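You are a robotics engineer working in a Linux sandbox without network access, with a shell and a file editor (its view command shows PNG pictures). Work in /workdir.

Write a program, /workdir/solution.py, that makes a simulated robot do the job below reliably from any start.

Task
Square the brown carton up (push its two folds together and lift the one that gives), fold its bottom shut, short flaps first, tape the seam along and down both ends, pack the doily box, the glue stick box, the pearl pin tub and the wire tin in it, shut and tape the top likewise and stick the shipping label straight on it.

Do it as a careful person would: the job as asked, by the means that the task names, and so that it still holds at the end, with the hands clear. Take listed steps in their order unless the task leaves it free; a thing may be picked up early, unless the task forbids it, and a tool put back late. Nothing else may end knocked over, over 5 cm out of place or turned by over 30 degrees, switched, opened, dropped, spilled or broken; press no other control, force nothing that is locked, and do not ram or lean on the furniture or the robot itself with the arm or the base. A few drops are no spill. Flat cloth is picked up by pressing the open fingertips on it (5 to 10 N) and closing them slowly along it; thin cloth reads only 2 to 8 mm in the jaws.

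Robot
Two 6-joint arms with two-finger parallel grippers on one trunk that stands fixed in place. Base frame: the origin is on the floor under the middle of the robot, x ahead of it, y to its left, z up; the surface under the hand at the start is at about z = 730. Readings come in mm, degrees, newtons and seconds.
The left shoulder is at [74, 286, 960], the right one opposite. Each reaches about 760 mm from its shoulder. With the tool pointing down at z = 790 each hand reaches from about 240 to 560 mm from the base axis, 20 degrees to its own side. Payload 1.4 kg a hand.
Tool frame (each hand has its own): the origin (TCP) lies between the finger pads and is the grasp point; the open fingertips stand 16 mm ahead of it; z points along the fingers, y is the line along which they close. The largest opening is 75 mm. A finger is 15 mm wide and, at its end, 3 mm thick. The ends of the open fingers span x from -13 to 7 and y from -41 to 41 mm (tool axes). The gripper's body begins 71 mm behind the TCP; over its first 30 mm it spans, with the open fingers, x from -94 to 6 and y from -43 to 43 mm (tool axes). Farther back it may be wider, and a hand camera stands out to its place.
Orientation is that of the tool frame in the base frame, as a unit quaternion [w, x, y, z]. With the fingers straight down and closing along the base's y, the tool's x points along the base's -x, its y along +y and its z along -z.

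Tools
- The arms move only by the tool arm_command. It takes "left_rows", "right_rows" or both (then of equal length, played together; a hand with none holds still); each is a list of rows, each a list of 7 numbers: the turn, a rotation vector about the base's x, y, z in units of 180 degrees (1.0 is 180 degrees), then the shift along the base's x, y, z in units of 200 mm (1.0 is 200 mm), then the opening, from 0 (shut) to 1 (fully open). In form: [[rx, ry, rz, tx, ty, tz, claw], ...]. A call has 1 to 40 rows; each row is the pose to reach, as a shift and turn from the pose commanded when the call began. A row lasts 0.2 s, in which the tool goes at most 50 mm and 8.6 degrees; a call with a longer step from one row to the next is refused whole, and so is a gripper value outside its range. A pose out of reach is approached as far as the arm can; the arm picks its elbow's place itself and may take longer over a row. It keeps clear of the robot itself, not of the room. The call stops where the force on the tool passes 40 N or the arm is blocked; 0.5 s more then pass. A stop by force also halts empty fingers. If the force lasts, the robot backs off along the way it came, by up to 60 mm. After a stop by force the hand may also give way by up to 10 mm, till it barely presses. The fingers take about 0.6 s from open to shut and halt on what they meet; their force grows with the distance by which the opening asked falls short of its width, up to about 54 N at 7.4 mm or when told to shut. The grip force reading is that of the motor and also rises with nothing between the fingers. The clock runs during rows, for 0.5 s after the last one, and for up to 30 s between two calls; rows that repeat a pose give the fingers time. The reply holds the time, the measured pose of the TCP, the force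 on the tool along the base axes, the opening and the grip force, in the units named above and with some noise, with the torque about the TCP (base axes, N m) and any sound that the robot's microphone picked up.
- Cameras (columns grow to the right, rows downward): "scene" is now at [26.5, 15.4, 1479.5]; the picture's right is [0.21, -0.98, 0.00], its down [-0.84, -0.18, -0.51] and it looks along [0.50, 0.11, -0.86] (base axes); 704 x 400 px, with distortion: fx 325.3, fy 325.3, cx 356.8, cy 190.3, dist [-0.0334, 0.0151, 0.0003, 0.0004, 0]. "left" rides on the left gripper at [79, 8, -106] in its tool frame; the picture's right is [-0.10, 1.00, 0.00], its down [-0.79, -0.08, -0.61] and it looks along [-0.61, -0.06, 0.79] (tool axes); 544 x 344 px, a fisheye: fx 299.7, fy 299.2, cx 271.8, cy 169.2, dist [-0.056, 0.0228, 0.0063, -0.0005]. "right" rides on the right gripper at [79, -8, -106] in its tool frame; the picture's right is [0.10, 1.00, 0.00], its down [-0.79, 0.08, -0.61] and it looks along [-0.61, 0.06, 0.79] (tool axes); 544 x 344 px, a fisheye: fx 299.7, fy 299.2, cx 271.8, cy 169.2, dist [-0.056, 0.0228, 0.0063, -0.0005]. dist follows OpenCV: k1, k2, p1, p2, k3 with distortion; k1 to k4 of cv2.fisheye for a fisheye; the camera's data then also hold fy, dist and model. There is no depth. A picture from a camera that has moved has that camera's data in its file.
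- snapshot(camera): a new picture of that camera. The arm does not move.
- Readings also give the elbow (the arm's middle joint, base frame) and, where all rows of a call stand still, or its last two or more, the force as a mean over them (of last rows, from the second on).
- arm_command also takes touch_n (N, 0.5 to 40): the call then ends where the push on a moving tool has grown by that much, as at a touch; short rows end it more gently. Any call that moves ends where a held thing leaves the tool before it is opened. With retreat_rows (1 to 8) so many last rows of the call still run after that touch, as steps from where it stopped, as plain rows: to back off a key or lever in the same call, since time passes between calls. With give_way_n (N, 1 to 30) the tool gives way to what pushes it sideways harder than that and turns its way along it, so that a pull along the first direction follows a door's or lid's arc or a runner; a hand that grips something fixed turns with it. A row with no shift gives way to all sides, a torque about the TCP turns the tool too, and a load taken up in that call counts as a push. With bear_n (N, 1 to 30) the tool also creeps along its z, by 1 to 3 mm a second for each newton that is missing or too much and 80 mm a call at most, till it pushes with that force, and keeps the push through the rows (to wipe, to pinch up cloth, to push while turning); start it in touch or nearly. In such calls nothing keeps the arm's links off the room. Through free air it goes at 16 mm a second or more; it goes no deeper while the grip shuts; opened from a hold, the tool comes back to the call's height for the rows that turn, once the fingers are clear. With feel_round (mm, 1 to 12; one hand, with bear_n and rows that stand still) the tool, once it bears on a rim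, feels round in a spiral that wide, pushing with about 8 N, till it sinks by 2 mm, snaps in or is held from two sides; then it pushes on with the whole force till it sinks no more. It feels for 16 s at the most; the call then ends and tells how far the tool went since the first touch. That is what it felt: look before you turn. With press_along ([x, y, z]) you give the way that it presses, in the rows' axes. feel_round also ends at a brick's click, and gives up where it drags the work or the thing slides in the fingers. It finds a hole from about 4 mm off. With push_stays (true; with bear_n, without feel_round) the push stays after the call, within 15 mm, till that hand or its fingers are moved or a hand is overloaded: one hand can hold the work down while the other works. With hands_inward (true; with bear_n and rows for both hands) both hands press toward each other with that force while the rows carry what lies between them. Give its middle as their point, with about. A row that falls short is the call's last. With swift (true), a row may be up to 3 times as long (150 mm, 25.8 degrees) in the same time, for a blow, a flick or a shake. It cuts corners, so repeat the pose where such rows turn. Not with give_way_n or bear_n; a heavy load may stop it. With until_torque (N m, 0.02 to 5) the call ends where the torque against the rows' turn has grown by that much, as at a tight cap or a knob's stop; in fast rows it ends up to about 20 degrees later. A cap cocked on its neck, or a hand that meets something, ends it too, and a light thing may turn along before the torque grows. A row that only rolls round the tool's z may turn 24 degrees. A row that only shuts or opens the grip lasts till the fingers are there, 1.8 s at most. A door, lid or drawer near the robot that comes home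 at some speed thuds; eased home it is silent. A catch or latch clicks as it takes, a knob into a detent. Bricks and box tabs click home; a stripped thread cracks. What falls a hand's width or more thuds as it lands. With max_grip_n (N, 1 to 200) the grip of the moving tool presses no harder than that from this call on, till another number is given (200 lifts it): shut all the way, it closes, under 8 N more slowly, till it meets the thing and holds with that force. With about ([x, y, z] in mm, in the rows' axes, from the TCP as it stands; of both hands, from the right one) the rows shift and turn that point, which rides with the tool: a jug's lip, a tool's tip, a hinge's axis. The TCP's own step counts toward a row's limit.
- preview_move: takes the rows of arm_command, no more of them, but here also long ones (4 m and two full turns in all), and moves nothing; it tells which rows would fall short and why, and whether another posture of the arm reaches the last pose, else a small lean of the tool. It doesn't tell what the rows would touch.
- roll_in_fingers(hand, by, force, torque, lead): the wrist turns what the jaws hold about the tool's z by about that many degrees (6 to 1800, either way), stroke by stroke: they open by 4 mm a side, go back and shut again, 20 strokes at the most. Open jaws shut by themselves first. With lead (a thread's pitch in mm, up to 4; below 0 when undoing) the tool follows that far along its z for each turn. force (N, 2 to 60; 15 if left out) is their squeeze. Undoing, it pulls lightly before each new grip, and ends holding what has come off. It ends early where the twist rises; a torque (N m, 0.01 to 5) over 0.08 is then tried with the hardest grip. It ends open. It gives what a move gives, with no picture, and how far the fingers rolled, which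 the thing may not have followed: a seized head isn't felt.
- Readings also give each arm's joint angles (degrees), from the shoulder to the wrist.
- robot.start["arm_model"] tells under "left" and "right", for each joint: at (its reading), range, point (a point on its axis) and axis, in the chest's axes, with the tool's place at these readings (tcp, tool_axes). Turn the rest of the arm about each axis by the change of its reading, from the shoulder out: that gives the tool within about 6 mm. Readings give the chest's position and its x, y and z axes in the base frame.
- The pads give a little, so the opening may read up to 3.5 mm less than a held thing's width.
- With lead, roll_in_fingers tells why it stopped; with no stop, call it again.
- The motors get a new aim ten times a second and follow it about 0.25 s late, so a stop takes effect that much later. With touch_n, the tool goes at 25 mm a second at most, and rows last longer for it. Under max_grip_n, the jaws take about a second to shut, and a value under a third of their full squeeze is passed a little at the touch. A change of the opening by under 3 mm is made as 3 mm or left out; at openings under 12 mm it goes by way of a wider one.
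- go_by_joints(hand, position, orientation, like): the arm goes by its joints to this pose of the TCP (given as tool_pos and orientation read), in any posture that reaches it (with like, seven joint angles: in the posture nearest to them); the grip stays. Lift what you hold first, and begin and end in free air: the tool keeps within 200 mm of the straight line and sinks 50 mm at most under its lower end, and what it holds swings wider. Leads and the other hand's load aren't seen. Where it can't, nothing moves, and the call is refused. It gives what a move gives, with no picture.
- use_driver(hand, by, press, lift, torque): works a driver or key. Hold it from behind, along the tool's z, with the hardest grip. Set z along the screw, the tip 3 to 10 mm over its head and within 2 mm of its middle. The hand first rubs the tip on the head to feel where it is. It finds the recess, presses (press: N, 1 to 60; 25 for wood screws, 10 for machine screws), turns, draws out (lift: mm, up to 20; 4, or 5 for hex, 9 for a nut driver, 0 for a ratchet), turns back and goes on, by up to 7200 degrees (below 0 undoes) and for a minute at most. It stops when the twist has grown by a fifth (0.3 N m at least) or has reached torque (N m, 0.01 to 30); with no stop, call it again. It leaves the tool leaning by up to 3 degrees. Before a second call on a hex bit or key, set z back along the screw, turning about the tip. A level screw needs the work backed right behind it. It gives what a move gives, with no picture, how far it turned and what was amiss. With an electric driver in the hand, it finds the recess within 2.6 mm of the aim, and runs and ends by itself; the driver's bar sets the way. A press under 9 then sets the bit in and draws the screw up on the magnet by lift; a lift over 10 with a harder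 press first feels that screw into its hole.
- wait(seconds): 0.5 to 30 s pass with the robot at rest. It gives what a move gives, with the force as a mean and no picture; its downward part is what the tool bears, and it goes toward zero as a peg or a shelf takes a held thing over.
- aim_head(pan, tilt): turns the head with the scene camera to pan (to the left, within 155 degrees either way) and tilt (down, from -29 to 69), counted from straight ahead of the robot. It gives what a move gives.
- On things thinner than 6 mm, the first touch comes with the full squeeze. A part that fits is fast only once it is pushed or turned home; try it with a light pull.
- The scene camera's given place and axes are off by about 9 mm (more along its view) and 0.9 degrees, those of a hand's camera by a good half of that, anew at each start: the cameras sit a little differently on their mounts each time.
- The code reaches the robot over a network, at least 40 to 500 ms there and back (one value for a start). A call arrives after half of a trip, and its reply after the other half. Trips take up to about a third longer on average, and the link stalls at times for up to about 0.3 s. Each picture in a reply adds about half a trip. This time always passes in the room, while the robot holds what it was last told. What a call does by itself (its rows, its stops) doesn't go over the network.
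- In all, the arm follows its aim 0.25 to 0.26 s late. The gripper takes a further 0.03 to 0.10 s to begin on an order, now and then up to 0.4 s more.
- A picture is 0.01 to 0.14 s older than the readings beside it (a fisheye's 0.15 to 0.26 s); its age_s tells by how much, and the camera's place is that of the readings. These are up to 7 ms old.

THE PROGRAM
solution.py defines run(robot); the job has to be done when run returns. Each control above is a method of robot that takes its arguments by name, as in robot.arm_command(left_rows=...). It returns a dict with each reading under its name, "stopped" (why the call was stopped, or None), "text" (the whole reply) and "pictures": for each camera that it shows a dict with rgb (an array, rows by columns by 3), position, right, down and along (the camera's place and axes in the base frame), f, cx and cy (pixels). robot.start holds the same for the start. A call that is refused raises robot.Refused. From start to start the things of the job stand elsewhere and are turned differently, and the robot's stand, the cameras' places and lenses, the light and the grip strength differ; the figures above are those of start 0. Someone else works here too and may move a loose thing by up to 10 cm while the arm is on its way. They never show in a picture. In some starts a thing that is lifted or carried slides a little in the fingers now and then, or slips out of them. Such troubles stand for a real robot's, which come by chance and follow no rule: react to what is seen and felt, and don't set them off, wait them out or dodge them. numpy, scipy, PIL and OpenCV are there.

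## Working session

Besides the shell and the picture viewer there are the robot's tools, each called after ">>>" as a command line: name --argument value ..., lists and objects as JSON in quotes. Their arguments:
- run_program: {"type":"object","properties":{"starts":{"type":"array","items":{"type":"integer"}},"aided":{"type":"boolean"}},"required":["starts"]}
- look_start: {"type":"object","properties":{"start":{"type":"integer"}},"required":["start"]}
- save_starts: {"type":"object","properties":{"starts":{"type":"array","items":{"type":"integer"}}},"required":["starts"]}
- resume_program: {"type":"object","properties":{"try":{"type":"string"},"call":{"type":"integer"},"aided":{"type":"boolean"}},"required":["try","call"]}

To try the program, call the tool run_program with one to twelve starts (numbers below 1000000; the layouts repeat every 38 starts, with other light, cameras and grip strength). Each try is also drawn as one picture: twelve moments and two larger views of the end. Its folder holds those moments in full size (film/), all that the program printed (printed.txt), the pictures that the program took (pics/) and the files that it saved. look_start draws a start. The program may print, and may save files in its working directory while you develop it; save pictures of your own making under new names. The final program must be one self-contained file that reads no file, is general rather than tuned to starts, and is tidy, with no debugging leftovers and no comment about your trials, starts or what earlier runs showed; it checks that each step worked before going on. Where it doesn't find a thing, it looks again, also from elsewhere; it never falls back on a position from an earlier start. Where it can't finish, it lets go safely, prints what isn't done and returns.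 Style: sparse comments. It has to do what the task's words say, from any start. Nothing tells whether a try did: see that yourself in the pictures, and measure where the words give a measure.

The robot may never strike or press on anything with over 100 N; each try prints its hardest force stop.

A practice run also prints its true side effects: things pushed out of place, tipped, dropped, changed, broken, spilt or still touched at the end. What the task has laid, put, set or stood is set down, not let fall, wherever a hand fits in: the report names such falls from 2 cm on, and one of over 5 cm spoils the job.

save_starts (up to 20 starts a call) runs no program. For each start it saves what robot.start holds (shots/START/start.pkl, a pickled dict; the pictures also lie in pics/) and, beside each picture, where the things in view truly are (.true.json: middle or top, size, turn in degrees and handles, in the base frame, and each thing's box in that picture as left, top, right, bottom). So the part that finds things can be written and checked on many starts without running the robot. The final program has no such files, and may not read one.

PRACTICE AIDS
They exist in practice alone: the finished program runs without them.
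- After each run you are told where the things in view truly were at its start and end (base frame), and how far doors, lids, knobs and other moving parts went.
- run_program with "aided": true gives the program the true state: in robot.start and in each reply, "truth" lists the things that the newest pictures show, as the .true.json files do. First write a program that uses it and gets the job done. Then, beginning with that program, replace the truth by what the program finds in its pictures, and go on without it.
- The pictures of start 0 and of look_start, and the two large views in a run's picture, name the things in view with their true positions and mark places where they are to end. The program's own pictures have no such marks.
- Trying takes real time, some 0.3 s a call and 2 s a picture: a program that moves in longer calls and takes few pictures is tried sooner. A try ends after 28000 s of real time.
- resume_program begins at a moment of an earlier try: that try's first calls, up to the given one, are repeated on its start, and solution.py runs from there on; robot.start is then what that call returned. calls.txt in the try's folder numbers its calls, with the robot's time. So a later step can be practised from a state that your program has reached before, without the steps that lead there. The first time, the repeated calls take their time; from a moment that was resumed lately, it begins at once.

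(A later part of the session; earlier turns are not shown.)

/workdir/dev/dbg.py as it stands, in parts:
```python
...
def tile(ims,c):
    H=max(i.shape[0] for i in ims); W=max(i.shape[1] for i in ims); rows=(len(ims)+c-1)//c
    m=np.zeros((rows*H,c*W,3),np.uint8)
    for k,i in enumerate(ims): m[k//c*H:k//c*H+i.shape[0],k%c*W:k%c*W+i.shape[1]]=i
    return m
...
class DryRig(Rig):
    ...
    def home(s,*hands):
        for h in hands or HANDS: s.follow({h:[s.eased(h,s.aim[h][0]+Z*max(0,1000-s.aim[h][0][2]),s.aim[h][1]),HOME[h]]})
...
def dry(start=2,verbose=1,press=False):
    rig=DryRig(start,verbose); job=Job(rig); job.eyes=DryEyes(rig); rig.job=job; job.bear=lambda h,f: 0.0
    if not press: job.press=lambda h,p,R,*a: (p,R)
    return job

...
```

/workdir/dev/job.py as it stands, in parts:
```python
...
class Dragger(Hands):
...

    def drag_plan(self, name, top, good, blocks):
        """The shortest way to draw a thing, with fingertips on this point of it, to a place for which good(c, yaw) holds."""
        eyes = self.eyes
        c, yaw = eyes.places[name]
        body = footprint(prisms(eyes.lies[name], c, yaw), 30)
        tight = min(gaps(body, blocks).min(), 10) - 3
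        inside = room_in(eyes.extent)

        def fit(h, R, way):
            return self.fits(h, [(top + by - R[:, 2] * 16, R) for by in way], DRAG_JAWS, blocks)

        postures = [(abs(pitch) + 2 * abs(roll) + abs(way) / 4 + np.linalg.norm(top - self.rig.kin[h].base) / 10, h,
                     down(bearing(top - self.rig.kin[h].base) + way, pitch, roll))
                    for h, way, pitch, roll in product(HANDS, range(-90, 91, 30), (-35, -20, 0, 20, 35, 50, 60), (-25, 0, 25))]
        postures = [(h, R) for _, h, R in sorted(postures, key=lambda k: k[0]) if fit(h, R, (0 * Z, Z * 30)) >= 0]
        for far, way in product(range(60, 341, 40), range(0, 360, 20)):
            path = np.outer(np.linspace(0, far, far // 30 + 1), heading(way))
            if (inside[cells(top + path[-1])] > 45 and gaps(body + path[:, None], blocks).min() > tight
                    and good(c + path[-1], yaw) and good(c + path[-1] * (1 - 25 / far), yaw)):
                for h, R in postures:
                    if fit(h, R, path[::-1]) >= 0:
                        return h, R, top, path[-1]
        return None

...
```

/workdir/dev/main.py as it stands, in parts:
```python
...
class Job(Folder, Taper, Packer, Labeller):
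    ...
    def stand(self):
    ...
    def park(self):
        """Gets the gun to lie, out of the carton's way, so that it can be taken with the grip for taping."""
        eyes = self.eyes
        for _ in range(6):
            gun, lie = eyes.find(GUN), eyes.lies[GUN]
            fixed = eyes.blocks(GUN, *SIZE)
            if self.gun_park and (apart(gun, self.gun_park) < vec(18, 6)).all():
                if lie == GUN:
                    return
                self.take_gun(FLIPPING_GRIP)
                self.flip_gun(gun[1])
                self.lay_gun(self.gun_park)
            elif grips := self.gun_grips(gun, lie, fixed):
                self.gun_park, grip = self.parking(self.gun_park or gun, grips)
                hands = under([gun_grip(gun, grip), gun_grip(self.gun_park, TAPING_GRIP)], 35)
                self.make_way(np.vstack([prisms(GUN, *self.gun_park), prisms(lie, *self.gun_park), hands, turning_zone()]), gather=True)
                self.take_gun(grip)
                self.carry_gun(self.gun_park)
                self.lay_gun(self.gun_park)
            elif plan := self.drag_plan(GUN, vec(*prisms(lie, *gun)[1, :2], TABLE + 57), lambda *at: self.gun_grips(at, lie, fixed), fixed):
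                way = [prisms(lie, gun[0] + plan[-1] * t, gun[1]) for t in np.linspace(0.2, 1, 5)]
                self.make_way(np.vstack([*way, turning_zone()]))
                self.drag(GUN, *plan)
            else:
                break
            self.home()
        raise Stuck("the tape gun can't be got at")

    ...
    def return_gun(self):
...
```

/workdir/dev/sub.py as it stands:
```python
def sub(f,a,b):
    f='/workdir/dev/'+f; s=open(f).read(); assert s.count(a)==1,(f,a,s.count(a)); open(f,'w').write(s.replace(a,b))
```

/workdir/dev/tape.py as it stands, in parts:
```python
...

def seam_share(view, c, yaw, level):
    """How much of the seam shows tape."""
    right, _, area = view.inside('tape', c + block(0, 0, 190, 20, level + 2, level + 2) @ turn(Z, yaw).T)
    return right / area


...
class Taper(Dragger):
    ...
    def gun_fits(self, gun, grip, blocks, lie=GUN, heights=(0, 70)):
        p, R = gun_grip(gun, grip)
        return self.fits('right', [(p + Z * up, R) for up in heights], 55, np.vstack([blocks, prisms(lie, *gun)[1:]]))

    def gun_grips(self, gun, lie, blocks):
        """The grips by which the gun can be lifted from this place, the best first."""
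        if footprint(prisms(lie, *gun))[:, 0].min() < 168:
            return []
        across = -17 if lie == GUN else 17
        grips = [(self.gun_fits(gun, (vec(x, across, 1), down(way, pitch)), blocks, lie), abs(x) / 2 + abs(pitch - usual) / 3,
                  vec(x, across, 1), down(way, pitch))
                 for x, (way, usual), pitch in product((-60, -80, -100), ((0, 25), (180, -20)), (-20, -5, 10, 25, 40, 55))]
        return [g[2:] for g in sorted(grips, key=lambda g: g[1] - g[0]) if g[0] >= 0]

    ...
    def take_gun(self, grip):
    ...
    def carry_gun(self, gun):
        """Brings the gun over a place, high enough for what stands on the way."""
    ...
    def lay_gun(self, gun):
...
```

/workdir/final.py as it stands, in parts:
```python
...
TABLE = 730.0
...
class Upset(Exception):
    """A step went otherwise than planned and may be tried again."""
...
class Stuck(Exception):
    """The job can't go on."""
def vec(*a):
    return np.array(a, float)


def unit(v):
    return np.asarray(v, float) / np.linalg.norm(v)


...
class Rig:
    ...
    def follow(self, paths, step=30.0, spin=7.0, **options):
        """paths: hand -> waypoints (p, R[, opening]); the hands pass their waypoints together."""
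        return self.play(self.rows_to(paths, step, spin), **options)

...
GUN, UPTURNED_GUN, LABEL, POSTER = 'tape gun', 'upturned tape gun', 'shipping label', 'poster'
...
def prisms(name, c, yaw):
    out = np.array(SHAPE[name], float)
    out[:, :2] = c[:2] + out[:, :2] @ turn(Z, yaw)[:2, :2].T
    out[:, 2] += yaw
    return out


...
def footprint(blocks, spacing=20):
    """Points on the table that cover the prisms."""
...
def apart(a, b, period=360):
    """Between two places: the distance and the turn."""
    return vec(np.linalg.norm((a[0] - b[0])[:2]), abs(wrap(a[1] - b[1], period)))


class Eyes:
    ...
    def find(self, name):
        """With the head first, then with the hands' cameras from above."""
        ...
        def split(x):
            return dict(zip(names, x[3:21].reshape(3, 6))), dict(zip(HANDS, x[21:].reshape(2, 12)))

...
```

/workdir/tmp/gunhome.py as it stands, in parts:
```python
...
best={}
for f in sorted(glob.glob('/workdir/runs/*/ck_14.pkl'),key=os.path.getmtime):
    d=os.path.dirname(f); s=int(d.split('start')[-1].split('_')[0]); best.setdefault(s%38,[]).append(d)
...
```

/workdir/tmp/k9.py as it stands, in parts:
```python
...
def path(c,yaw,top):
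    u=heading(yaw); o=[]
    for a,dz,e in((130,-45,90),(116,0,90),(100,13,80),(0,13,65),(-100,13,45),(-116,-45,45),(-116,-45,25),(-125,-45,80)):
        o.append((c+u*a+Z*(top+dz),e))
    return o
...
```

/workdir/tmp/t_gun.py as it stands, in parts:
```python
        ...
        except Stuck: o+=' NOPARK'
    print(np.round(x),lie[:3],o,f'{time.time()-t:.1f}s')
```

```bash
cd /workdir; for r in 153_start7033 152_start7044; do echo == $r; grep -n "tape gun\|drag\|parking\|^== " runs/$r/log.txt | cut -c1-230 | head -48; done; grep -n "DRAG_JAWS" dev/*.py; sed -n 43,72p dev/job.py; grep -n "def draw_out" -A22 dev/pack.py
```

```text
== 153_start7033
1:== 0 finding the things call 0 t0 | lw=2
43:@66 locate tape gun worth 0.84 [ 215.6 -300.1  -23.5] err [0.6 0.9] 0.5 0.4s
49:== 1 squaring the carton up call 66 t74 | c[421, 92, 732] y-124 t0 lw=2
98:== 2 standing the carton up call 110 t162 | c[387, 5, 732] y-89 t0 lw=83
111:== 3 folding the bottom shut call 123 t188 | c[347, -96, 846] y-45 t90 lw=78
160:== 4 getting the tape gun ready call 160 t255 | c[364, -111, 846] y-44 t90 bbf=50 fbf=53 lbf=89 lw=87 rbf=89
161:@161 locate tape gun worth 0.84 [ 215.2 -300.2  -23.1] err [0.2 0.8] 0.9 0.3s
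162:@161 drag_plan ('right', array([[-1.,  0.,  0.],
186:  #178 drag:109<park:174  R [ 252.8 -305.2  884.5] F[0.3 0.4 0.4] o72.6   
188:@180 confirm tape gun  err [0.2 0.3] 1.0
189:  #181 drag:112<park:174  R [ 251.6 -306.7  831. ] F[0.1 0.4 1.3] o24.3   
190:  #182 drag:113<park:174  R [ 252.2 -306.4  831.1] F[-1.1  0.1 -0.3] o24.3   
191:  #183 touch_down:53<drag:114 {'touch_n': 6} R [ 252.7 -307.8  804.1] F[0.9 0.4 0.3] o24.3  stopped in row 10 (right hand): touch [line] 
192:  #184 drag:115<park:174  R [ 253.1 -308.   803.4] F[-0.5  0.9 14.6] o24.3   
193:  #185 bear:60<drag:116 {'seconds': 0.5} L [279.  406.2 999.5] F[-0.3 -0.5 -0.6] o0.0 R [ 253.  -308.   803.3] F[-0.8 -0.1 14.1] o24.3   
194:  #186 bear:64<drag:116  R [ 253.1 -308.   803.7] F[0.2 0.9 9.8] o24.3   
195:  #187 bear:60<drag:116 {'seconds': 0.5} L [279.  406.2 999.6] F[-1.   0.5  0.3] o0.0 R [ 253.1 -308.   803.6] F[ 0.6  1.7 10.1] o24.3   
196:  #188 drag:118<park:174  R [ 437.7 -306.5  803.7] F[ 3.4 -1.7 12.3] o24.3   
197:  #189 drag:119<park:174  R [ 436.7 -307.5  812.5] F[-2.4 -0.5 -1. ] o24.3   
198:  #190 drag:120<park:174  R [ 436.5 -306.4  901.7] F[ 0.2  0.  -0.4] o24.3   
200:@193 locate tape gun worth 0.87 [ 401.8 -303.4  -23.6] err [3.8 1.6] 0.4 0.5s
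201:@193 parking ((array([ 413. , -317.2,  730. ]), 64), (array([-60., -17.,   1.]), array([[-0.9,  0. ,  0.4],
238:@225 confirm tape gun  err [-1.1  1.7] 0.4
249:@237 locate tape gun worth 0.84 [ 417.6 -314.    61.6] err [3.6 4. ] -0.4 0.5s
250:== 5 taping the bottom call 237 t382 | c[364, -111, 846] y-44 t90 bbf=50 fbf=53 lbf=89 lw=87 rbf=89
252:@239 locate tape gun worth 0.84 [ 416.7 -314.1   62. ] err [2.7 3.9] 0.0 0.5s
256:@243 confirm tape gun  err [0.5 2.4] 0.2
315:== 6 turning the carton over call 295 t504 | c[362, -114, 846] y-43 t90 bbf=90 fbf=90 ftf=2 lbf=90 lw=87 rbf=90
341:== 7 packing the glue stick box call 319 t554 | c[407, 48, 777] y-45 t90 bbf=90 fbf=90 lbf=90 lw=87 rbf=90
361:== 8 packing the doily box call 339 t590 | c[407, 48, 777] y-45 t90 bbf=90 fbf=90 lbf=90 lw=87 rbf=90 | glue -3,39,18 y4 t0
432:== 9 packing the wire tin call 424 t709 | c[408, 50, 777] y-45 t90 bbf=90 fbf=90 lbf=90 lw=87 rbf=90 | doily -32,-18,23 y-1 t0 | glue -3,38,18 y4 t0
453:== 10 packing the pearl pin tub call 445 t746 | c[408, 50, 777] y-45 t90 bbf=90 fbf=90 lbf=90 lw=87 rbf=90 | doily -32,-18,23 y-1 t0 | glue -3,38,18 y4 t0 | wire -60,-12,52 y36 t0
473:== 11 folding the top shut call 465 t781 | c[408, 50, 777] y-45 t90 bbf=90 fbf=90 lbf=90 lw=87 rbf=90 | doily -33,-17,23 y-1 t0 | glue -3,38,18 y4 t0 | pearl -8,-11,56 y-23 t0 | wire -60,-12,52 y36 t0
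531:== 12 taping the top call 513 t868 | c[483, -7, 777] y-47 t90 bbf=90 btf=53 fbf=90 ftf=50 lbf=90 ltf=89 lw=87 rbf=90 rtf=89 | doily -33,-17,23 y-1 t0 | glue -4,41,18 y5 t0 | pearl -9,-9,56 y-22 t0 | wire -61,-12,52 y36 t0
533:@515 locate tape gun worth 0.85 [ 417.4 -317.5   61.8] err [3.4 3.5] -1.2 0.3s
537:@519 confirm tape gun  err [1.1 1.3] -0.8
600:== 13 sticking the label on call 575 t995 | c[483, -7, 777] y-47 t90 bbf=90 btf=90 fbf=90 ftf=90 lbf=90 ltf=90 lw=87 rbf=90 rtf=90 | doily -32,-18,23 y-1 t0 | glue -3,41,18 y5 t0 | pearl -9,-9,56 y-22 t0 | wire -61,-12,52 y36 
644:== 14 putting the tape gun back call 619 t1084 | c[470, -17, 777] y-57 t90 bbf=90 btf=90 fbf=90 ftf=90 lbf=90 ltf=90 lw=87 rbf=90 rtf=90 | doily -17,-5,23 y9 t0 | glue 1,58,18 y15 t0 | pearl 4,7,56 y-12 t0 | wire -47,-4,52 y46
645:@620 locate tape gun worth 0.85 [ 417.1 -316.5   62.4] err [3.1 3.5] -0.6 0.3s
646:== done call 620 t1084 c[470, -17, 777] y-57 t90 bbf=90 btf=90 fbf=90 ftf=90 lbf=90 ltf=90 lw=87 rbf=90 rtf=90 | doily -17,-5,23 y9 t0 | glue 1,58,18 y15 t0 | pearl 4,7,56 y-12 t0 | wire -47,-4,52 y46 t0 | shipping -5,-23,96 y
== 152_start7044
1:== 0 finding the things call 0 t0 | c[391, 30, 732] y-103 t0 lw=2
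43:@66 locate tape gun worth 0.86 [ 214.5 -298.9  -20.8] err [-1.5  2.1] 1.2 0.4s
49:== 1 squaring the carton up call 66 t102 | c[391, 30, 732] y-103 t0 lw=2
115:== 2 standing the carton up call 124 t238 | c[373, 8, 732] y-87 t0 lw=82
128:== 3 folding the bottom shut call 137 t269 | c[346, -97, 846] y-45 t90 lw=79
177:== 4 getting the tape gun ready call 174 t350 | c[364, -110, 846] y-45 t90 bbf=51 fbf=53 lbf=89 lw=87 rbf=92
178:@175 locate tape gun worth 0.87 [ 215.5 -298.3  -21.3] err [-0.5  2.7] 0.7 0.4s
179:@175 drag_plan ('right', array([[-1.,  0.,  0.],
200:  #191 drag:109<park:174  R [ 252.2 -306.   883. ] F[-0.5  0.2  0.6] o73.0   
202:@193 confirm tape gun  err [-0.2  1.4] 1.9
203:  #194 drag:112<park:174  R [ 253.1 -308.1  829.4] F[-0.7  0.7  1.2] o23.8   
204:  #195 drag:113<park:174  R [ 252.8 -308.1  829.4] F[-0.2  0.9  0.4] o23.8   
205:  #196 touch_down:53<drag:114 {'touch_n': 6} R [ 252.3 -309.3  804.4] F[-0.2  0.5 -0.6] o23.8  stopped in row 9 (right hand): touch [line] 
206:  #197 drag:115<park:174  R [ 252.5 -309.6  803.7] F[ 1.7 -0.1 14. ] o23.5   
207:  #198 bear:60<drag:116 {'seconds': 0.5} L [ 285.9  411.4 1007. ] F[ 0.2  0.  -0.7] o0.0 R [ 252.3 -309.5  803.7] F[ 1.2  1.  14. ] o23.5   
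208:  #199 bear:64<drag:116  R [ 252.5 -309.4  803.8] F[-0.7  1.1 10.1] o23.5   
209:  #200 bear:60<drag:116 {'seconds': 0.5} L [ 285.9  411.4 1007. ] F[-1.1 -1.  -0.4] o0.0 R [ 252.5 -309.4  803.8] F[-1.8  0.3  8.1] o23.8   
210:  #201 drag:118<park:174  R [ 437.7 -310.1  803.2] F[ 3.3  0.1 12.1] o23.8   
211:  #202 drag:119<park:174  R [ 436.9 -308.4  811.9] F[ 0.6 -0.1 -0.5] o23.8   
212:  #203 drag:120<park:174  R [ 437.4 -310.5  901.5] F[-0.9  0.  -0.4] o23.8   
214:@206 locate tape gun worth 0.87 [ 401.9 -298.2  -21.6] err [1.9 4.8] 0.4 0.5s
215:@206 parking ((array([ 407.9, -335.9,  730. ]), 56), (array([-60., -17.,   1.]), array([[-0.9,  0. ,  0.4],
252:@238 confirm tape gun  err [-0.3  4.7] 0.3
263:@250 locate tape gun worth 0.86 [ 411.  -335.4   55.2] err [2.  6.6] 0.2 0.5s
264:== 5 taping the bottom call 250 t504 | c[364, -110, 846] y-45 t90 bbf=51 fbf=53 lbf=89 lw=87 rbf=92
266:@252 locate tape gun worth 0.86 [ 410.7 -335.6   55.4] err [1.7 6.4] 0.4 0.5s
270:@256 confirm tape gun  err [1.1 5.3] 0.4
332:== 6 turning the carton over call 312 t656 | c[364, -111, 846] y-45 t90 bbf=90 fbf=90 ftf=2 lbf=90 lw=87 rbf=92
361:== 7 packing the glue stick box call 336 t716 | c[410, 43, 777] y-45 t90 bbf=90 fbf=90 lbf=90 lw=87 rbf=90
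381:== 8 packing the doily box call 356 t760 | c[410, 44, 777] y-45 t90 bbf=90 fbf=90 lbf=90 lw=87 rbf=90 | glue -10,43,18 y3 t0
401:== 9 packing the wire tin call 376 t803 | c[410, 44, 777] y-45 t90 bbf=90 fbf=90 lbf=90 lw=87 rbf=90 | doily -27,-12,23 y-1 t4 | glue -10,43,18 y3 t0
421:== 10 packing the pearl pin tub call 396 t847 | c[410, 44, 777] y-45 t90 bbf=90 fbf=90 lbf=90 lw=87 rbf=90 | doily -28,-12,23 y-1 t0 | glue -10,43,18 y3 t0 | wire -61,-10,52 y-39 t0
441:== 11 folding the top shut call 416 t890 | c[410, 44, 777] y-45 t90 bbf=90 fbf=90 lbf=90 lw=87 rbf=90 | doily -28,-12,23 y0 t0 | glue -10,43,18 y3 t0 | pearl -6,-10,56 y-23 t0 | wire -61,-10,52 y-39 t0
499:== 12 taping the top call 464 t995 | c[485, -7, 777] y-47 t90 bbf=90 btf=53 fbf=90 ftf=50 lbf=90 ltf=89 lw=87 rbf=90 rtf=91 | doily -29,-13,23 y0 t0 | glue -10,44,18 y4 t0 | pearl -8,-8,56 y-22 t0 | wire -63,-10,52 y-38 t0
501:@466 locate tape gun worth 0.86 [ 408.5 -335.8   55.8] err [1.5 7.2] 0.8 0.4s
505:@470 confirm tape gun  err [1.  5.9] 0.8
568:== 13 sticking the label on call 526 t1148 | c[485, -7, 777] y-47 t90 bbf=90 btf=90 fbf=90 ftf=90 lbf=90 ltf=90 lw=87 rbf=90 rtf=91 | doily -28,-12,23 y0 t0 | glue -9,44,18 y4 t0 | pearl -8,-8,56 y-22 t0 | wire -63,-10,52 y-38
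610:== 14 putting the tape gun back call 568 t1252 | c[478, -14, 777] y-54 t90 bbf=90 btf=90 fbf=90 ftf=90 lbf=90 ltf=90 lw=87 rbf=90 rtf=90 | doily -19,-5,23 y7 t0 | glue -7,53,18 y11 t0 | pearl 0,2,56 y-15 t0 | wire -54,-7,52 y-
611:@569 locate tape gun worth 0.85 [ 408.3 -335.3   55.8] err [1.3 6.7] 0.8 0.3s
612:== done call 569 t1252 c[478, -14, 777] y-54 t90 bbf=90 btf=90 fbf=90 ftf=90 lbf=90 ltf=90 lw=87 rbf=90 rtf=90 | doily -19,-5,23 y7 t0 | glue -7,53,18 y11 t0 | pearl 0,2,56 y-15 t0 | wire -54,-7,52 y-31 t0 | shipping -5,-20,96
dev/job.py:8:DRAG_JAWS = 24
dev/job.py:91:            return self.fits(h, [(top + by - R[:, 2] * 16, R) for by in way], DRAG_JAWS, blocks)
dev/job.py:112:        rig.move(h, p + Z * 28, R, DRAG_JAWS)
class Hands:
    def __init__(self, rig, eyes):
        self.rig, self.eyes, self.home = rig, eyes, rig.home

    def press(self, h, p, R, force, at=None):
        return self.rig.kin[h].pressing(p, R, force, at)

    def touch_down(self, h, depth=45):
        """Lowers a hand until it touches; returns the TCP's place there."""
        p, R = self.rig.aim[h]
        self.rig.feel(h, [(p - Z * depth, R)], 6, 30, 4)
        return self.rig.pose(h)[0]

    def bear(self, h, force):
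        """Raises or lowers a hand that rests on something till it presses about so hard; returns by how much."""
        total = 0.0
        for _ in range(6):
            self.rig.wait(0.5)
            step = float(np.clip((self.rig.force(h)[2] - force) / 3.5, -3, 4))
            if abs(step) < 0.8:
                break
            self.rig.shift(h, Z * step)
            total += step
        return total

    def arrive(self, goals, height=55):
        self.rig.follow({h: [(*self.rig.eased(h, p + Z * height, R), jaws), (p + Z * 25, R), (p, R)]
                         for h, (p, R, jaws) in goals.items()})


169:    def draw_out(self, name):
170-        """Draws an item that can't be picked up well to where it can; returns whether it could."""
171-        blocks = self.eyes.blocks(name)
172-        c, yaw = self.eyes.places[name]
173-        u, v = (axis * np.sign(axis[0]) * (side / 2 - 12) for axis, side in zip(axes(yaw), SIZE[name]))
174-        for pitches, off in product((UPRIGHT, ANY_PITCH[::2]), (0 * Z, u, -u, u + v)):
175-            if plan := self.drag_plan(name, c + off + Z * SIZE[name][2],
176-                                      lambda *at: self.grasps(name, *at, pitches, blocks), blocks):
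177-                self.drag(name, *plan)
178-                self.home()
179-                return True
180-        return False
181-
182-    def stow(self, c, yaw, check):
183-        """Lowers the held item into the open carton."""
184-        rig = self.rig
185-        name, middle, frame_in_hand = self.held
186-        h = HAND_FOR[name]
187-        u, v = axes(yaw)
188-        along, across, bed, pitch, roll = BED[name]
189-        R = turn(u, roll) @ down(yaw, pitch)
190-        along += OFF_CENTRE[name][0] - np.clip(-np.dot(frame_in_hand[:, 0], middle), min(OFF_CENTRE[name]), OFF_CENTRE[name][0])
191-        low = np.abs((R @ frame_in_hand)[2]) @ vec(*SIZE[name]) / 2
```

```bash
cd /workdir; python3 - <<'EOF'
import sys,glob,os; sys.path.insert(0,'/workdir/dev')
from dbg import *
ims=[]
for r in ('163_start8108','163_start8135'):
    f=sorted(glob.glob(f'runs/{r}/pics/*scene.png'),key=lambda f:int(os.path.basename(f).split('_')[0]))
    print(f[:3])
    ims.append(cv2.imread(f[0])); ims.append(cv2.imread(f[1]))
cv2.imwrite('tmp/a.png',tile(ims,2))
EOF
```

```text
['runs/163_start8108/pics/000_scene.png', 'runs/163_start8108/pics/005_scene.png', 'runs/163_start8108/pics/006_scene.png']
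['runs/163_start8135/pics/000_scene.png', 'runs/163_start8135/pics/006_scene.png', 'runs/163_start8135/pics/007_scene.png']
```

View /workdir/tmp/a.png

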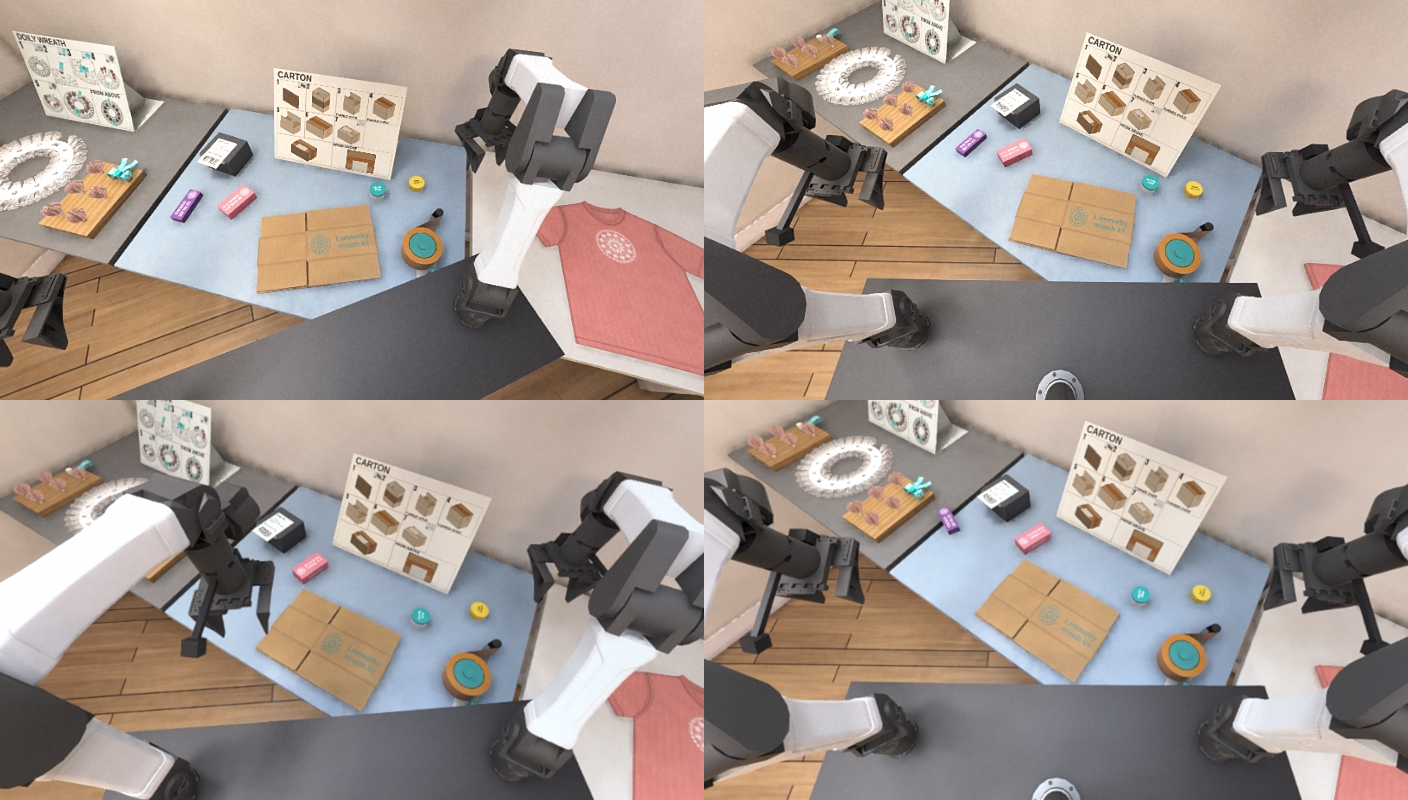

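```bash
cd /workdir; cp -r dev dev_163; cd dev; cat sub.py; python3 - <<'EOF'
from sub import sub
import inspect; print(inspect.signature(sub))
EOF
```

```text
def sub(f,a,b):
    f='/workdir/dev/'+f; s=open(f).read(); assert s.count(a)==1,(f,a,s.count(a)); open(f,'w').write(s.replace(a,b))
(f, a, b)
```

```bash
cd /workdir/dev; python3 - <<'EOF'
from sub import sub
sub('job.py','''    def drag_plan(self, name, top, good, blocks):
        """The shortest way to draw a thing, with fingertips on this point of it, to a place for which good(c, yaw) holds."""
        eyes = self.eyes
        c, yaw = eyes.places[name]
''','''    def drag_plan(self, name, top, good, blocks, start=None):
        """The shortest way to draw a thing, with fingertips on this point of it, to a place for which good(c, yaw) holds."""
        eyes = self.eyes
        c, yaw = start or eyes.places[name]
''')
sub('tape.py','''def seam_share(''','''def hub(gun, lie=GUN):
    """The top of the roll's hub, by which the gun is drawn over the table."""
    return vec(*prisms(lie, *gun)[1, :2], TABLE + 57)


def in_the_open(gun, lie=GUN):
    """Whether no part of the gun lies under the robot's stand."""
    return footprint(prisms(lie, *gun))[:, 0].min() >= 168


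def seam_share(''')
sub('tape.py','''        if footprint(prisms(lie, *gun))[:, 0].min() < 168:
''','''        if not in_the_open(gun, lie):
''')
sub('main.py','''self.drag_plan(GUN, vec(*prisms(lie, *gun)[1, :2], TABLE + 57), lambda''','''self.drag_plan(GUN, hub(gun, lie), lambda''')
sub('main.py','''        eyes = self.eyes
        self.park()
        blocks = eyes.blocks(GUN)
        for grip in self.gun_grips(eyes.places[GUN], GUN, blocks):
            if self.gun_fits(self.gun_home, grip, blocks) >= 0:
                self.take_gun(grip)
                self.carry_gun(self.gun_home)
                self.lay_gun(self.gun_home)
                self.home()
                if (apart(eyes.find(GUN), self.gun_home) > vec(25, 12)).any():
                    raise Upset("the tape gun isn't back at its place")
                return
''','''        """Lays the gun at its first place; if the hand has no room there, it lays it near by and draws it the rest of the way."""
        eyes, first = self.eyes, self.gun_home
        self.park()
        blocks = eyes.blocks(GUN)
        grips = self.gun_grips(eyes.places[GUN], GUN, blocks)

        def usable(*at):
            return in_the_open(at) and next((grip for grip in grips if self.gun_fits(at, grip, blocks) >= 0), None)

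        goal, plan = first, None
        if not usable(*first):
            if not (plan := self.drag_plan(GUN, hub(first), usable, blocks, first)):
                raise Stuck("there is no room to put the tape gun back")
            goal = first[0] + plan[-1], first[1]
        self.take_gun(usable(*goal))
        self.carry_gun(goal)
        self.lay_gun(goal)
        self.home()
        if plan:
            gun = eyes.find(GUN)
            if eyes.lies[GUN] != GUN or (apart(gun, goal) > vec(25, 12)).any():
                raise Upset("the tape gun doesn't lie where it was laid")
            by = hub(first) - hub(gun)
            self.drag(GUN, *plan[:2], hub(gun), by - unit(by) * 8)
            self.home()
        if (apart(eyes.find(GUN), first) > vec(25, 12)).any():
            raise Upset("the tape gun isn't back at its place")
''')
EOF
cd /workdir; cat > tmp/gunback.py <<'EOF'
import sys,glob,os; sys.path.insert(0,'/workdir/dev')
from dbg import *
best={}
for f in sorted(glob.glob('/workdir/runs/*/ck_14.pkl'),key=os.path.getmtime):
    d=os.path.dirname(f); s=int(d.split('start')[-1].split('_')[0]); best.setdefault(s%38,[]).append(d)
for L in sorted(best):
  for d in best[L][-(3 if L in (3,14) else 1):]:
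    old=pickle.load(open(d+'/ck_14.pkl','rb'))['job']
    job=dry(2,1 if L in (3,14) else 0); job.rig.kin=old.rig.kin
    e=job.eyes; e.places,e.lies,e.extent=old.eyes.places,old.eyes.lies,old.eyes.extent
    job.gun_home,job.gun_park=old.gun_home,old.gun_park
    e.find=lambda name: e.places[name]
    job.park=lambda: None
    rig=job.rig
    rig.lag=lambda h: 0*Z
    rig.feel=lambda h,path,*a,**k: (rig.follow({h:path}),True)[1]
    rig.grip=lambda h,o,*a: rig.jaws.__setitem__(h,max(o,20))
    job.touch_down=lambda h,depth=45: rig.aim[h][0]-Z*28
    drag=job.drag
    def dr(name,h,R,top,by):
        print('   drag',h,R[:,2],R[:,0],top,by,'from',e.places[name]); drag(name,h,R,top,by); e.places[name]=(e.places[name][0]+by,e.places[name][1])
    job.drag=dr
    t=time.time()
    try: job.return_gun(); r='ok'
    except Exception as x: r=repr(x)+traceback.format_exc()[-300:]
    print(L,os.path.basename(d),r,np.round(rig.worst),f'{time.time()-t:.1f}s')
EOF
python3 tmp/gunback.py
```

```text
0 153_start7030 ok [  5. 409. 103.] 0.3s
1 153_start7031 ok [  8. 409. 121.] 0.2s
2 158_start7032 ok [ 16. 409. 121.] 0.2s
   drag right [ 0.  0. -1.] [-1.  0.  0.] [ 420.7 -366.8  787. ] [-161.6   58.8    0. ] from (array([ 384. , -376.3,  730. ]), -0.75)
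3 110_start3 ok [ 16. 403.  27.] 1.1s
   drag right [ 0.  0. -1.] [-1.  0.  0.] [ 421.4 -365.5  787. ] [-161.6   58.8    0. ] from (array([ 385.3, -376.8,  730. ]), 2.0)
3 132_start4031 ok [ 16. 403.  29.] 1.0s
   drag right [ 0.  0. -1.] [-1.  0.  0.] [ 433.1 -305.4  787. ] [-172.    0.    0.] from (array([ 395.6, -300.1,  730. ]), -23.5)
3 153_start7033 ok [ 12. 397.  29.] 0.9s
4 158_start7034 ok [  7. 409. 120.] 0.2s
5 158_start7035 ok [  4. 409.  89.] 0.2s
6 158_start7036 ok [ 15. 409. 121.] 0.2s
7 158_start7037 ok [  5. 409.  88.] 0.3s
8 158_start7038 ok [ 16. 409.  87.] 0.2s
9 158_start7039 ok [  4. 409.  91.] 0.2s
10 158_start7040 ok [ 15. 409. 121.] 0.2s
11 158_start7041 ok [ 13. 409.  91.] 0.2s
12 158_start7042 ok [ 16. 409.  86.] 0.2s
13 158_start7043 ok [  8. 409. 121.] 0.2s
   lay_gun:158<return_gun:265 {'r': 19} gap 413 plate 11
   lay_gun:159<return_gun:265 {'r': 18} gap 412 plate 11
   lay_gun:162<return_gun:265 {'r': 17} gap 412 plate 11
   lay_gun:164<return_gun:265 {'r': 18} gap 412 plate 11
   drag right [ 0.  0. -1.] [-1.  0.  0.] [ 393.2 -302.9  787. ] [-132.    0.    0.] from (array([ 357., -292.,  730.]), -32.0)
14 133_start4042 ok [ 14. 401.  11.] 0.7s
   drag right [ 0.  0. -1.] [-1.  0.  0.] [ 393.2 -305.7  787. ] [-132.    0.    0.] from (array([ 358.8, -289.9,  730. ]), -40.0)
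14 150_start7006 ok [ 11. 372.  19.] 0.9s
   drag right [ 0.  0. -1.] [-1.  0.  0.] [ 432.2 -302.5  787. ] [-172.    0.    0.] from (array([ 394.5, -298.9,  730. ]), -20.75)
14 152_start7044 ok [ 10. 397.  26.] 1.0s
15 150_start7007 ok [ 14. 409. 100.] 0.2s
16 150_start7008 ok [ 16. 409. 121.] 0.2s
17 150_start7009 ok [ 22. 409.  84.] 0.2s
18 150_start7010 ok [  7. 409.  97.] 0.3s
19 150_start7011 ok [ 12. 409.  99.] 0.2s
20 152_start7012 ok [ 13. 409.  73.] 0.2s
21 152_start7013 ok [  9. 409. 119.] 0.2s
22 152_start7014 ok [  8. 409.  81.] 0.2s
23 152_start7015 ok [  8. 409. 109.] 0.2s
24 152_start7016 ok [ 13. 409.  96.] 0.2s
25 152_start7017 ok [  9. 409. 121.] 0.2s
26 152_start7018 ok [ 14. 409. 121.] 0.2s
27 152_start7019 ok [ 12. 409. 118.] 0.2s
28 152_start7020 ok [ 13. 409. 106.] 0.2s
29 153_start7021 ok [ 19. 409.  64.] 0.2s
30 153_start7022 ok [  8. 409. 121.] 0.2s
31 153_start7023 ok [ 18. 409.  92.] 0.2s
32 153_start7024 ok [ 18. 408.  78.] 0.2s
33 153_start7025 ok [  5. 409.  93.] 0.3s
34 153_start7026 ok [ 19. 409.  75.] 0.2s
35 140_start4063 ok [ 10. 409. 121.] 0.2s
36 140_start4064 ok [ 11. 409.  95.] 0.2s
37 153_start7029 ok [  6. 409. 121.] 0.2s
```

```bash
cd /workdir; python3 build.py && cp final.py solution.py && cp final.py candidate_164.py; diff candidate_163.py solution.py; ls runs | grep -c 'start82'
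```

```text
2421 lines; longest 146 ; unused: [] ; twice: set()
undefined: set()
1261c1261
<     def drag_plan(self, name, top, good, blocks):
---
>     def drag_plan(self, name, top, good, blocks, start=None):
1264c1264
<         c, yaw = eyes.places[name]
---
>         c, yaw = start or eyes.places[name]
1552a1553,1562
> def hub(gun, lie=GUN):
>     """The top of the roll's hub, by which the gun is drawn over the table."""
>     return vec(*prisms(lie, *gun)[1, :2], TABLE + 57)
> 
> 
> def in_the_open(gun, lie=GUN):
>     """Whether no part of the gun lies under the robot's stand."""
>     return footprint(prisms(lie, *gun))[:, 0].min() >= 168
> 
> 
1579c1589
<         if footprint(prisms(lie, *gun))[:, 0].min() < 168:
---
>         if not in_the_open(gun, lie):
2262c2272
<             elif plan := self.drag_plan(GUN, vec(*prisms(lie, *gun)[1, :2], TABLE + 57), lambda *at: self.gun_grips(at, lie, fixed), fixed):
---
>             elif plan := self.drag_plan(GUN, hub(gun, lie), lambda *at: self.gun_grips(at, lie, fixed), fixed):
2340c2350,2351
<         eyes = self.eyes
---
>         """Lays the gun at its first place; if the hand has no room there, it lays it near by and draws it the rest of the way."""
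>         eyes, first = self.eyes, self.gun_home
2343,2351c2354,2376
<         for grip in self.gun_grips(eyes.places[GUN], GUN, blocks):
<             if self.gun_fits(self.gun_home, grip, blocks) >= 0:
<                 self.take_gun(grip)
<                 self.carry_gun(self.gun_home)
<                 self.lay_gun(self.gun_home)
<                 self.home()
<                 if (apart(eyes.find(GUN), self.gun_home) > vec(25, 12)).any():
<                     raise Upset("the tape gun isn't back at its place")
<                 return
---
>         grips = self.gun_grips(eyes.places[GUN], GUN, blocks)
> 
>         def usable(*at):
>             return in_the_open(at) and next((grip for grip in grips if self.gun_fits(at, grip, blocks) >= 0), None)
> 
>         goal, plan = first, None
>         if not usable(*first):
>             if not (plan := self.drag_plan(GUN, hub(first), usable, blocks, first)):
>                 raise Stuck("there is no room to put the tape gun back")
>             goal = first[0] + plan[-1], first[1]
>         self.take_gun(usable(*goal))
>         self.carry_gun(goal)
>         self.lay_gun(goal)
>         self.home()
>         if plan:
>             gun = eyes.find(GUN)
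>             if eyes.lies[GUN] != GUN or (apart(gun, goal) > vec(25, 12)).any():
>                 raise Upset("the tape gun doesn't lie where it was laid")
>             by = hub(first) - hub(gun)
>             self.drag(GUN, *plan[:2], hub(gun), by - unit(by) * 8)
>             self.home()
>         if (apart(eyes.find(GUN), first) > vec(25, 12)).any():
>             raise Upset("the tape gun isn't back at its place")
0
```

>>> run_program --starts '[8211,8222,8201,8204,8249,8209,8214,8260,8218,8226,8231,8236]' --aided false

```text
start 8211: the program ran to its end; ended at 1313 s after 659 calls; force stops 0; side effects: none; picture: runs/164_start8211/film.png
truly, at the start (base frame, mm): doily box middle [642.0, 86.0, 746.0], turned -51.0 degrees; brown carton inside top [388.0, 114.0, 803.0], turned -124.0 degrees; glue stick box middle [723.0, 376.0, 741.0], turned -149.0 degrees; pearl pin tub middle [433.0, -229.0, 747.0], turned -12.0 degrees; wire tin middle [445.0, -408.0, 743.0], turned 155.0 degrees; shipping label middle [781.0, 204.0, 805.0], turned -135.0 degrees; brown carton back wall middle [343.0, -24.0, 741.0], turned to 178.0 degrees (shut 90.0, open 0.0); brown carton back top flap middle [410.0, -70.0, 741.0], turned to 0.0 degrees (shut 90.0, open 0.0); brown carton back bottom flap middle [275.0, 21.0, 741.0], turned to 0.0 degrees (shut 90.0, open 0.0); brown carton left bottom flap middle [374.0, 160.0, 738.0], turned to 0.0 degrees (shut 90.0, open 0.0); brown carton front bottom flap middle [354.0, 137.0, 732.0], turned to 0.0 degrees (shut 90.0, open 0.0); brown carton front top flap middle [488.0, 46.0, 732.0], turned to 0.0 degrees (shut 90.0, open 0.0); teal tape gun middle [215.0, -301.0, 759.0], turned -24.0 degrees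; brown carton left wall middle [438.0, 117.0, 738.0], turned to 2.0 degrees (shut 90.0, open 0.0); brown carton left top flap middle [502.0, 73.0, 738.0], turned to 0.0 degrees (shut 90.0, open 0.0); leaflet middle [714.0, -214.0, 863.0], turned -124.0 degrees
truly, at the end (base frame, mm): brown carton middle [473.0, -14.0, 777.0], turned -54.0 degrees; brown carton inside top [415.0, -56.0, 738.0], turned -54.0 degrees; shipping label middle [398.0, -65.0, 825.0], turned -144.0 degrees; teal tape gun middle [213.0, -304.0, 759.0], turned -23.0 degrees; brown carton back wall middle [361.0, -104.0, 777.0], turned to 92.7 degrees (shut 90.0, open 0.0); brown carton back top flap middle [390.0, -83.0, 823.0], turned to 90.1 degrees (shut 90.0, open 0.0); brown carton right top flap middle [455.0, -113.0, 819.0], turned to 89.8 degrees (shut 90.0, open 0.0); brown carton right wall middle [477.0, -141.0, 777.0], turned to 87.3 degrees (shut 90.0, open 0.0); brown carton left wall middle [357.0, 23.0, 777.0], turned to 87.3 degrees (shut 90.0, open 0.0)
truly, parts that move: brown carton back wall turns from 90 (shut) to 0 (open) degrees: 178 at the start, 45 to 178 on the way, 92.7 at the end; brown carton back top flap turns from 90 (shut) to 0 (open) degrees: 0 at the start, -1.5 to 90.3 on the way, 90.1 at the end; brown carton back bottom flap turns from 90 (shut) to 0 (open) degrees: 0 at the start, -2.5 to 90.4 on the way, 90 at the end; brown carton left bottom flap turns from 90 (shut) to 0 (open) degrees: 0 at the start, -5.2 to 103.6 on the way, 89.7 at the end; brown carton front bottom flap turns from 90 (shut) to 0 (open) degrees: 0 at the start, -1.5 to 90.4 on the way, 90 at the end; brown carton front top flap turns from 90 (shut) to 0 (open) degrees: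 0 at the start, -2.7 to 90.4 on the way, 90.2 at the end; brown carton left wall turns from 90 (shut) to 0 (open) degrees: 2 at the start, 2 to 135 on the way, 87.3 at the end; brown carton left top flap turns from 90 (shut) to 0 (open) degrees: 0 at the start, -5.6 to 98.8 on the way, 89.8 at the end
The carton is packed, taped and labelled.

start 8222: the program ran to its end; ended at 1070 s after 629 calls; force stops 0; side effects: none; picture: runs/164_start8222/film.png
truly, at the start (base frame, mm): brown carton middle [391.0, 30.0, 732.0], turned -103.0 degrees; doily box middle [601.0, 159.0, 746.0], turned 122.0 degrees; brown carton inside top [352.0, 39.0, 803.0], turned -103.0 degrees; glue stick box middle [646.0, 314.0, 741.0], turned 145.0 degrees; pearl pin tub middle [481.0, -271.0, 747.0], turned -106.0 degrees; wire tin middle [466.0, -406.0, 743.0], turned 82.0 degrees; shipping label middle [776.0, 184.0, 805.0], turned -132.0 degrees; brown carton back wall middle [358.0, -106.0, 741.0], turned to 178.0 degrees (shut 90.0, open 0.0); brown carton back bottom flap middle [279.0, -87.0, 741.0], turned to 0.0 degrees (shut 90.0, open 0.0); brown carton back top flap middle [437.0, -125.0, 741.0], turned to 0.0 degrees (shut 90.0, open 0.0); brown carton front bottom flap middle [312.0, 49.0, 732.0], turned to 0.0 degrees (shut 90.0, open 0.0); brown carton left wall middle [398.0, 59.0, 738.0], turned to 2.0 degrees (shut 90.0, open 0.0); brown carton left bottom flap middle [323.0, 77.0, 738.0], turned to 0.0 degrees (shut 90.0, open 0.0); teal tape gun middle [216.0, -301.0, 759.0], turned -22.0 degrees; brown carton front top flap middle [470.0, 11.0, 732.0], turned to 0.0 degrees (shut 90.0, open 0.0); brown carton left top flap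 middle [473.0, 41.0, 738.0], turned to 0.0 degrees (shut 90.0, open 0.0)
truly, at the end (base frame, mm): brown carton middle [478.0, -16.0, 777.0], turned -52.0 degrees; brown carton inside top [421.0, -60.0, 738.0], turned -52.0 degrees; shipping label middle [402.0, -71.0, 825.0], turned -142.0 degrees; teal tape gun middle [219.0, -304.0, 759.0], turned -20.0 degrees; brown carton back wall middle [368.0, -109.0, 777.0], turned to 92.7 degrees (shut 90.0, open 0.0); brown carton back top flap middle [397.0, -87.0, 823.0], turned to 90.1 degrees (shut 90.0, open 0.0); brown carton right top flap middle [463.0, -115.0, 819.0], turned to 89.9 degrees (shut 90.0, open 0.0); brown carton right wall middle [486.0, -143.0, 777.0], turned to 87.3 degrees (shut 90.0, open 0.0)
truly, parts that move: brown carton back wall turns from 90 (shut) to 0 (open) degrees: 178 at the start, 45 to 178 on the way, 92.7 at the end; brown carton back bottom flap turns from 90 (shut) to 0 (open) degrees: 0 at the start, -1.2 to 90.3 on the way, 90 at the end; brown carton back top flap turns from 90 (shut) to 0 (open) degrees: 0 at the start, -1.5 to 90.3 on the way, 90.1 at the end; brown carton front bottom flap turns from 90 (shut) to 0 (open) degrees: 0 at the start, -0.1 to 90.4 on the way, 90 at the end; brown carton left wall turns from 90 (shut) to 0 (open) degrees: 2 at the start, 2 to 135 on the way, 87.3 at the end; brown carton left bottom flap turns from 90 (shut) to 0 (open) degrees: 0 at the start, -4.9 to 97.5 on the way, 89.7 at the end; brown carton front top flap turns from 90 (shut) to 0 (open) degrees: 0 at the start, -1.3 to 90.4 on the way, 90.2 at the end; brown carton left top flap turns from 90 (shut) to 0 (open) degrees: 0 at the start, -5.1 to 96.1 on the way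, 89.9 at the end
The carton is packed, taped and labelled.

start 8201: the program ran to its end; ended at 1260 s after 644 calls; force stops 0; side effects: none; picture: runs/164_start8201/film.png
truly, at the start (base frame, mm): brown carton middle [317.0, 5.0, 732.0], turned -68.0 degrees; doily box middle [319.0, 233.0, 746.0], turned -16.0 degrees; brown carton inside top [280.0, -10.0, 803.0], turned -68.0 degrees; glue stick box middle [342.0, 420.0, 741.0], turned -10.0 degrees; pearl pin tub middle [580.0, -155.0, 747.0], turned -61.0 degrees; wire tin middle [561.0, -241.0, 743.0], turned 132.0 degrees; shipping label middle [493.0, 332.0, 805.0], turned -81.0 degrees; teal tape gun middle [436.0, -415.0, 759.0], turned 21.0 degrees; brown carton left wall middle [306.0, 33.0, 738.0], turned to 2.0 degrees (shut 90.0, open 0.0); brown carton left top flap middle [377.0, 62.0, 738.0], turned to 0.0 degrees (shut 90.0, open 0.0); brown carton left bottom flap middle [234.0, 4.0, 738.0], turned to 0.0 degrees (shut 90.0, open 0.0); brown carton front top flap middle [392.0, 36.0, 732.0], turned to 0.0 degrees (shut 90.0, open 0.0); brown carton front bottom flap middle [242.0, -26.0, 732.0], turned to 0.0 degrees (shut 90.0, open 0.0); brown carton right bottom flap middle [309.0, -182.0, 734.0], turned to -0.0 degrees (shut 90.0, open 0.0); brown carton back bottom flap middle [294.0, -155.0, 741.0], turned to 0.0 degrees (shut 90.0, open 0.0); label feeder middle [519.0, 336.0, 767.0], turned -81.0 degrees
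truly, at the end (base frame, mm): brown carton middle [476.0, -10.0, 777.0], turned -50.0 degrees; shipping label middle [403.0, -66.0, 825.0], turned -140.0 degrees; doily ruffle middle [214.0, 574.0, 769.0], turned 31.0 degrees; ribbon bow middle [320.0, 595.0, 762.0], turned 101.0 degrees; doily ruffle middle [132.0, 558.0, 769.0], turned -16.0 degrees; teal tape gun middle [447.0, -419.0, 759.0], turned 22.0 degrees; doily ruffle middle [198.0, 659.0, 769.0], turned -110.0 degrees; pick board middle [206.0, 617.0, 743.0], turned -79.0 degrees; doily ruffle middle [280.0, 675.0, 769.0], turned -63.0 degrees; label feeder middle [519.0, 336.0, 767.0], turned -81.0 degrees; brown carton back wall middle [370.0, -107.0, 777.0], turned to 92.6 degrees (shut 90.0, open 0.0); brown carton back top flap middle [398.0, -84.0, 823.0], turned to 90.1 degrees (shut 90.0, open 0.0); brown carton right top flap middle [465.0, -110.0, 819.0], turned to 90.0 degrees (shut 90.0, open 0.0); brown carton right wall middle [489.0, -136.0, 777.0], turned to 87.4 degrees (shut 90.0, open 0.0)
truly, parts that move: brown carton left wall turns from 90 (shut) to 0 (open) degrees: 2 at the start, 2 to 135 on the way, 87.4 at the end; brown carton left top flap turns from 90 (shut) to 0 (open) degrees: 0 at the start, -5.5 to 98.1 on the way, 89.8 at the end; brown carton left bottom flap turns from 90 (shut) to 0 (open) degrees: 0 at the start, -5.3 to 98.3 on the way, 89.7 at the end; brown carton front top flap turns from 90 (shut) to 0 (open) degrees: 0 at the start, -1.3 to 90.3 on the way, 90.2 at the end; brown carton front bottom flap turns from 90 (shut) to 0 (open) degrees: 0 at the start, -0.2 to 90.4 on the way, 90 at the end; brown carton right bottom flap turns from 90 (shut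) to 0 (open) degrees: -0 at the start, -0 to 157.7 on the way, 89.7 at the end; brown carton back bottom flap turns from 90 (shut) to 0 (open) degrees: 0 at the start, -1.4 to 90.3 on the way, 90 at the end; brown carton right wall turns from 90 (shut) to 0 (open) degrees: 2 at the start, 2 to 90.5 on the way, 87.4 at the end
The carton is packed, taped and labelled.

start 8204: the program ran to its end; ended at 950 s after 543 calls; force stops 0; side effects: none; picture: runs/164_start8204/film.png
truly, at the start (base frame, mm): brown carton middle [304.0, -42.0, 732.0], turned -91.0 degrees; doily box middle [317.0, 188.0, 746.0], turned 38.0 degrees; brown carton inside top [264.0, -41.0, 803.0], turned -91.0 degrees; glue stick box middle [257.0, 385.0, 741.0], turned 52.0 degrees; pearl pin tub middle [527.0, -98.0, 747.0], turned -37.0 degrees; wire tin middle [637.0, -257.0, 743.0], turned 45.0 degrees; shipping label middle [512.0, 351.0, 805.0], turned -84.0 degrees; teal tape gun middle [411.0, -377.0, 759.0], turned 25.0 degrees; brown carton left wall middle [305.0, -12.0, 738.0], turned to 2.0 degrees (shut 90.0, open 0.0); brown carton left top flap middle [382.0, -13.0, 738.0], turned to 0.0 degrees (shut 90.0, open 0.0); label feeder middle [538.0, 354.0, 767.0], turned -84.0 degrees; brown carton left bottom flap middle [227.0, -10.0, 738.0], turned to 0.0 degrees (shut 90.0, open 0.0); brown carton front top flap middle [385.0, -43.0, 732.0], turned to 0.0 degrees (shut 90.0, open 0.0); brown carton right wall middle [301.0, -212.0, 734.0], turned to 2.0 degrees (shut 90.0, open 0.0); brown carton front bottom flap middle [223.0, -40.0, 732.0], turned to 0.0 degrees (shut 90.0, open 0.0); brown carton right bottom flap middle [224.0, -211.0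, 734.0], turned to -0.0 degrees (shut 90.0, open 0.0)
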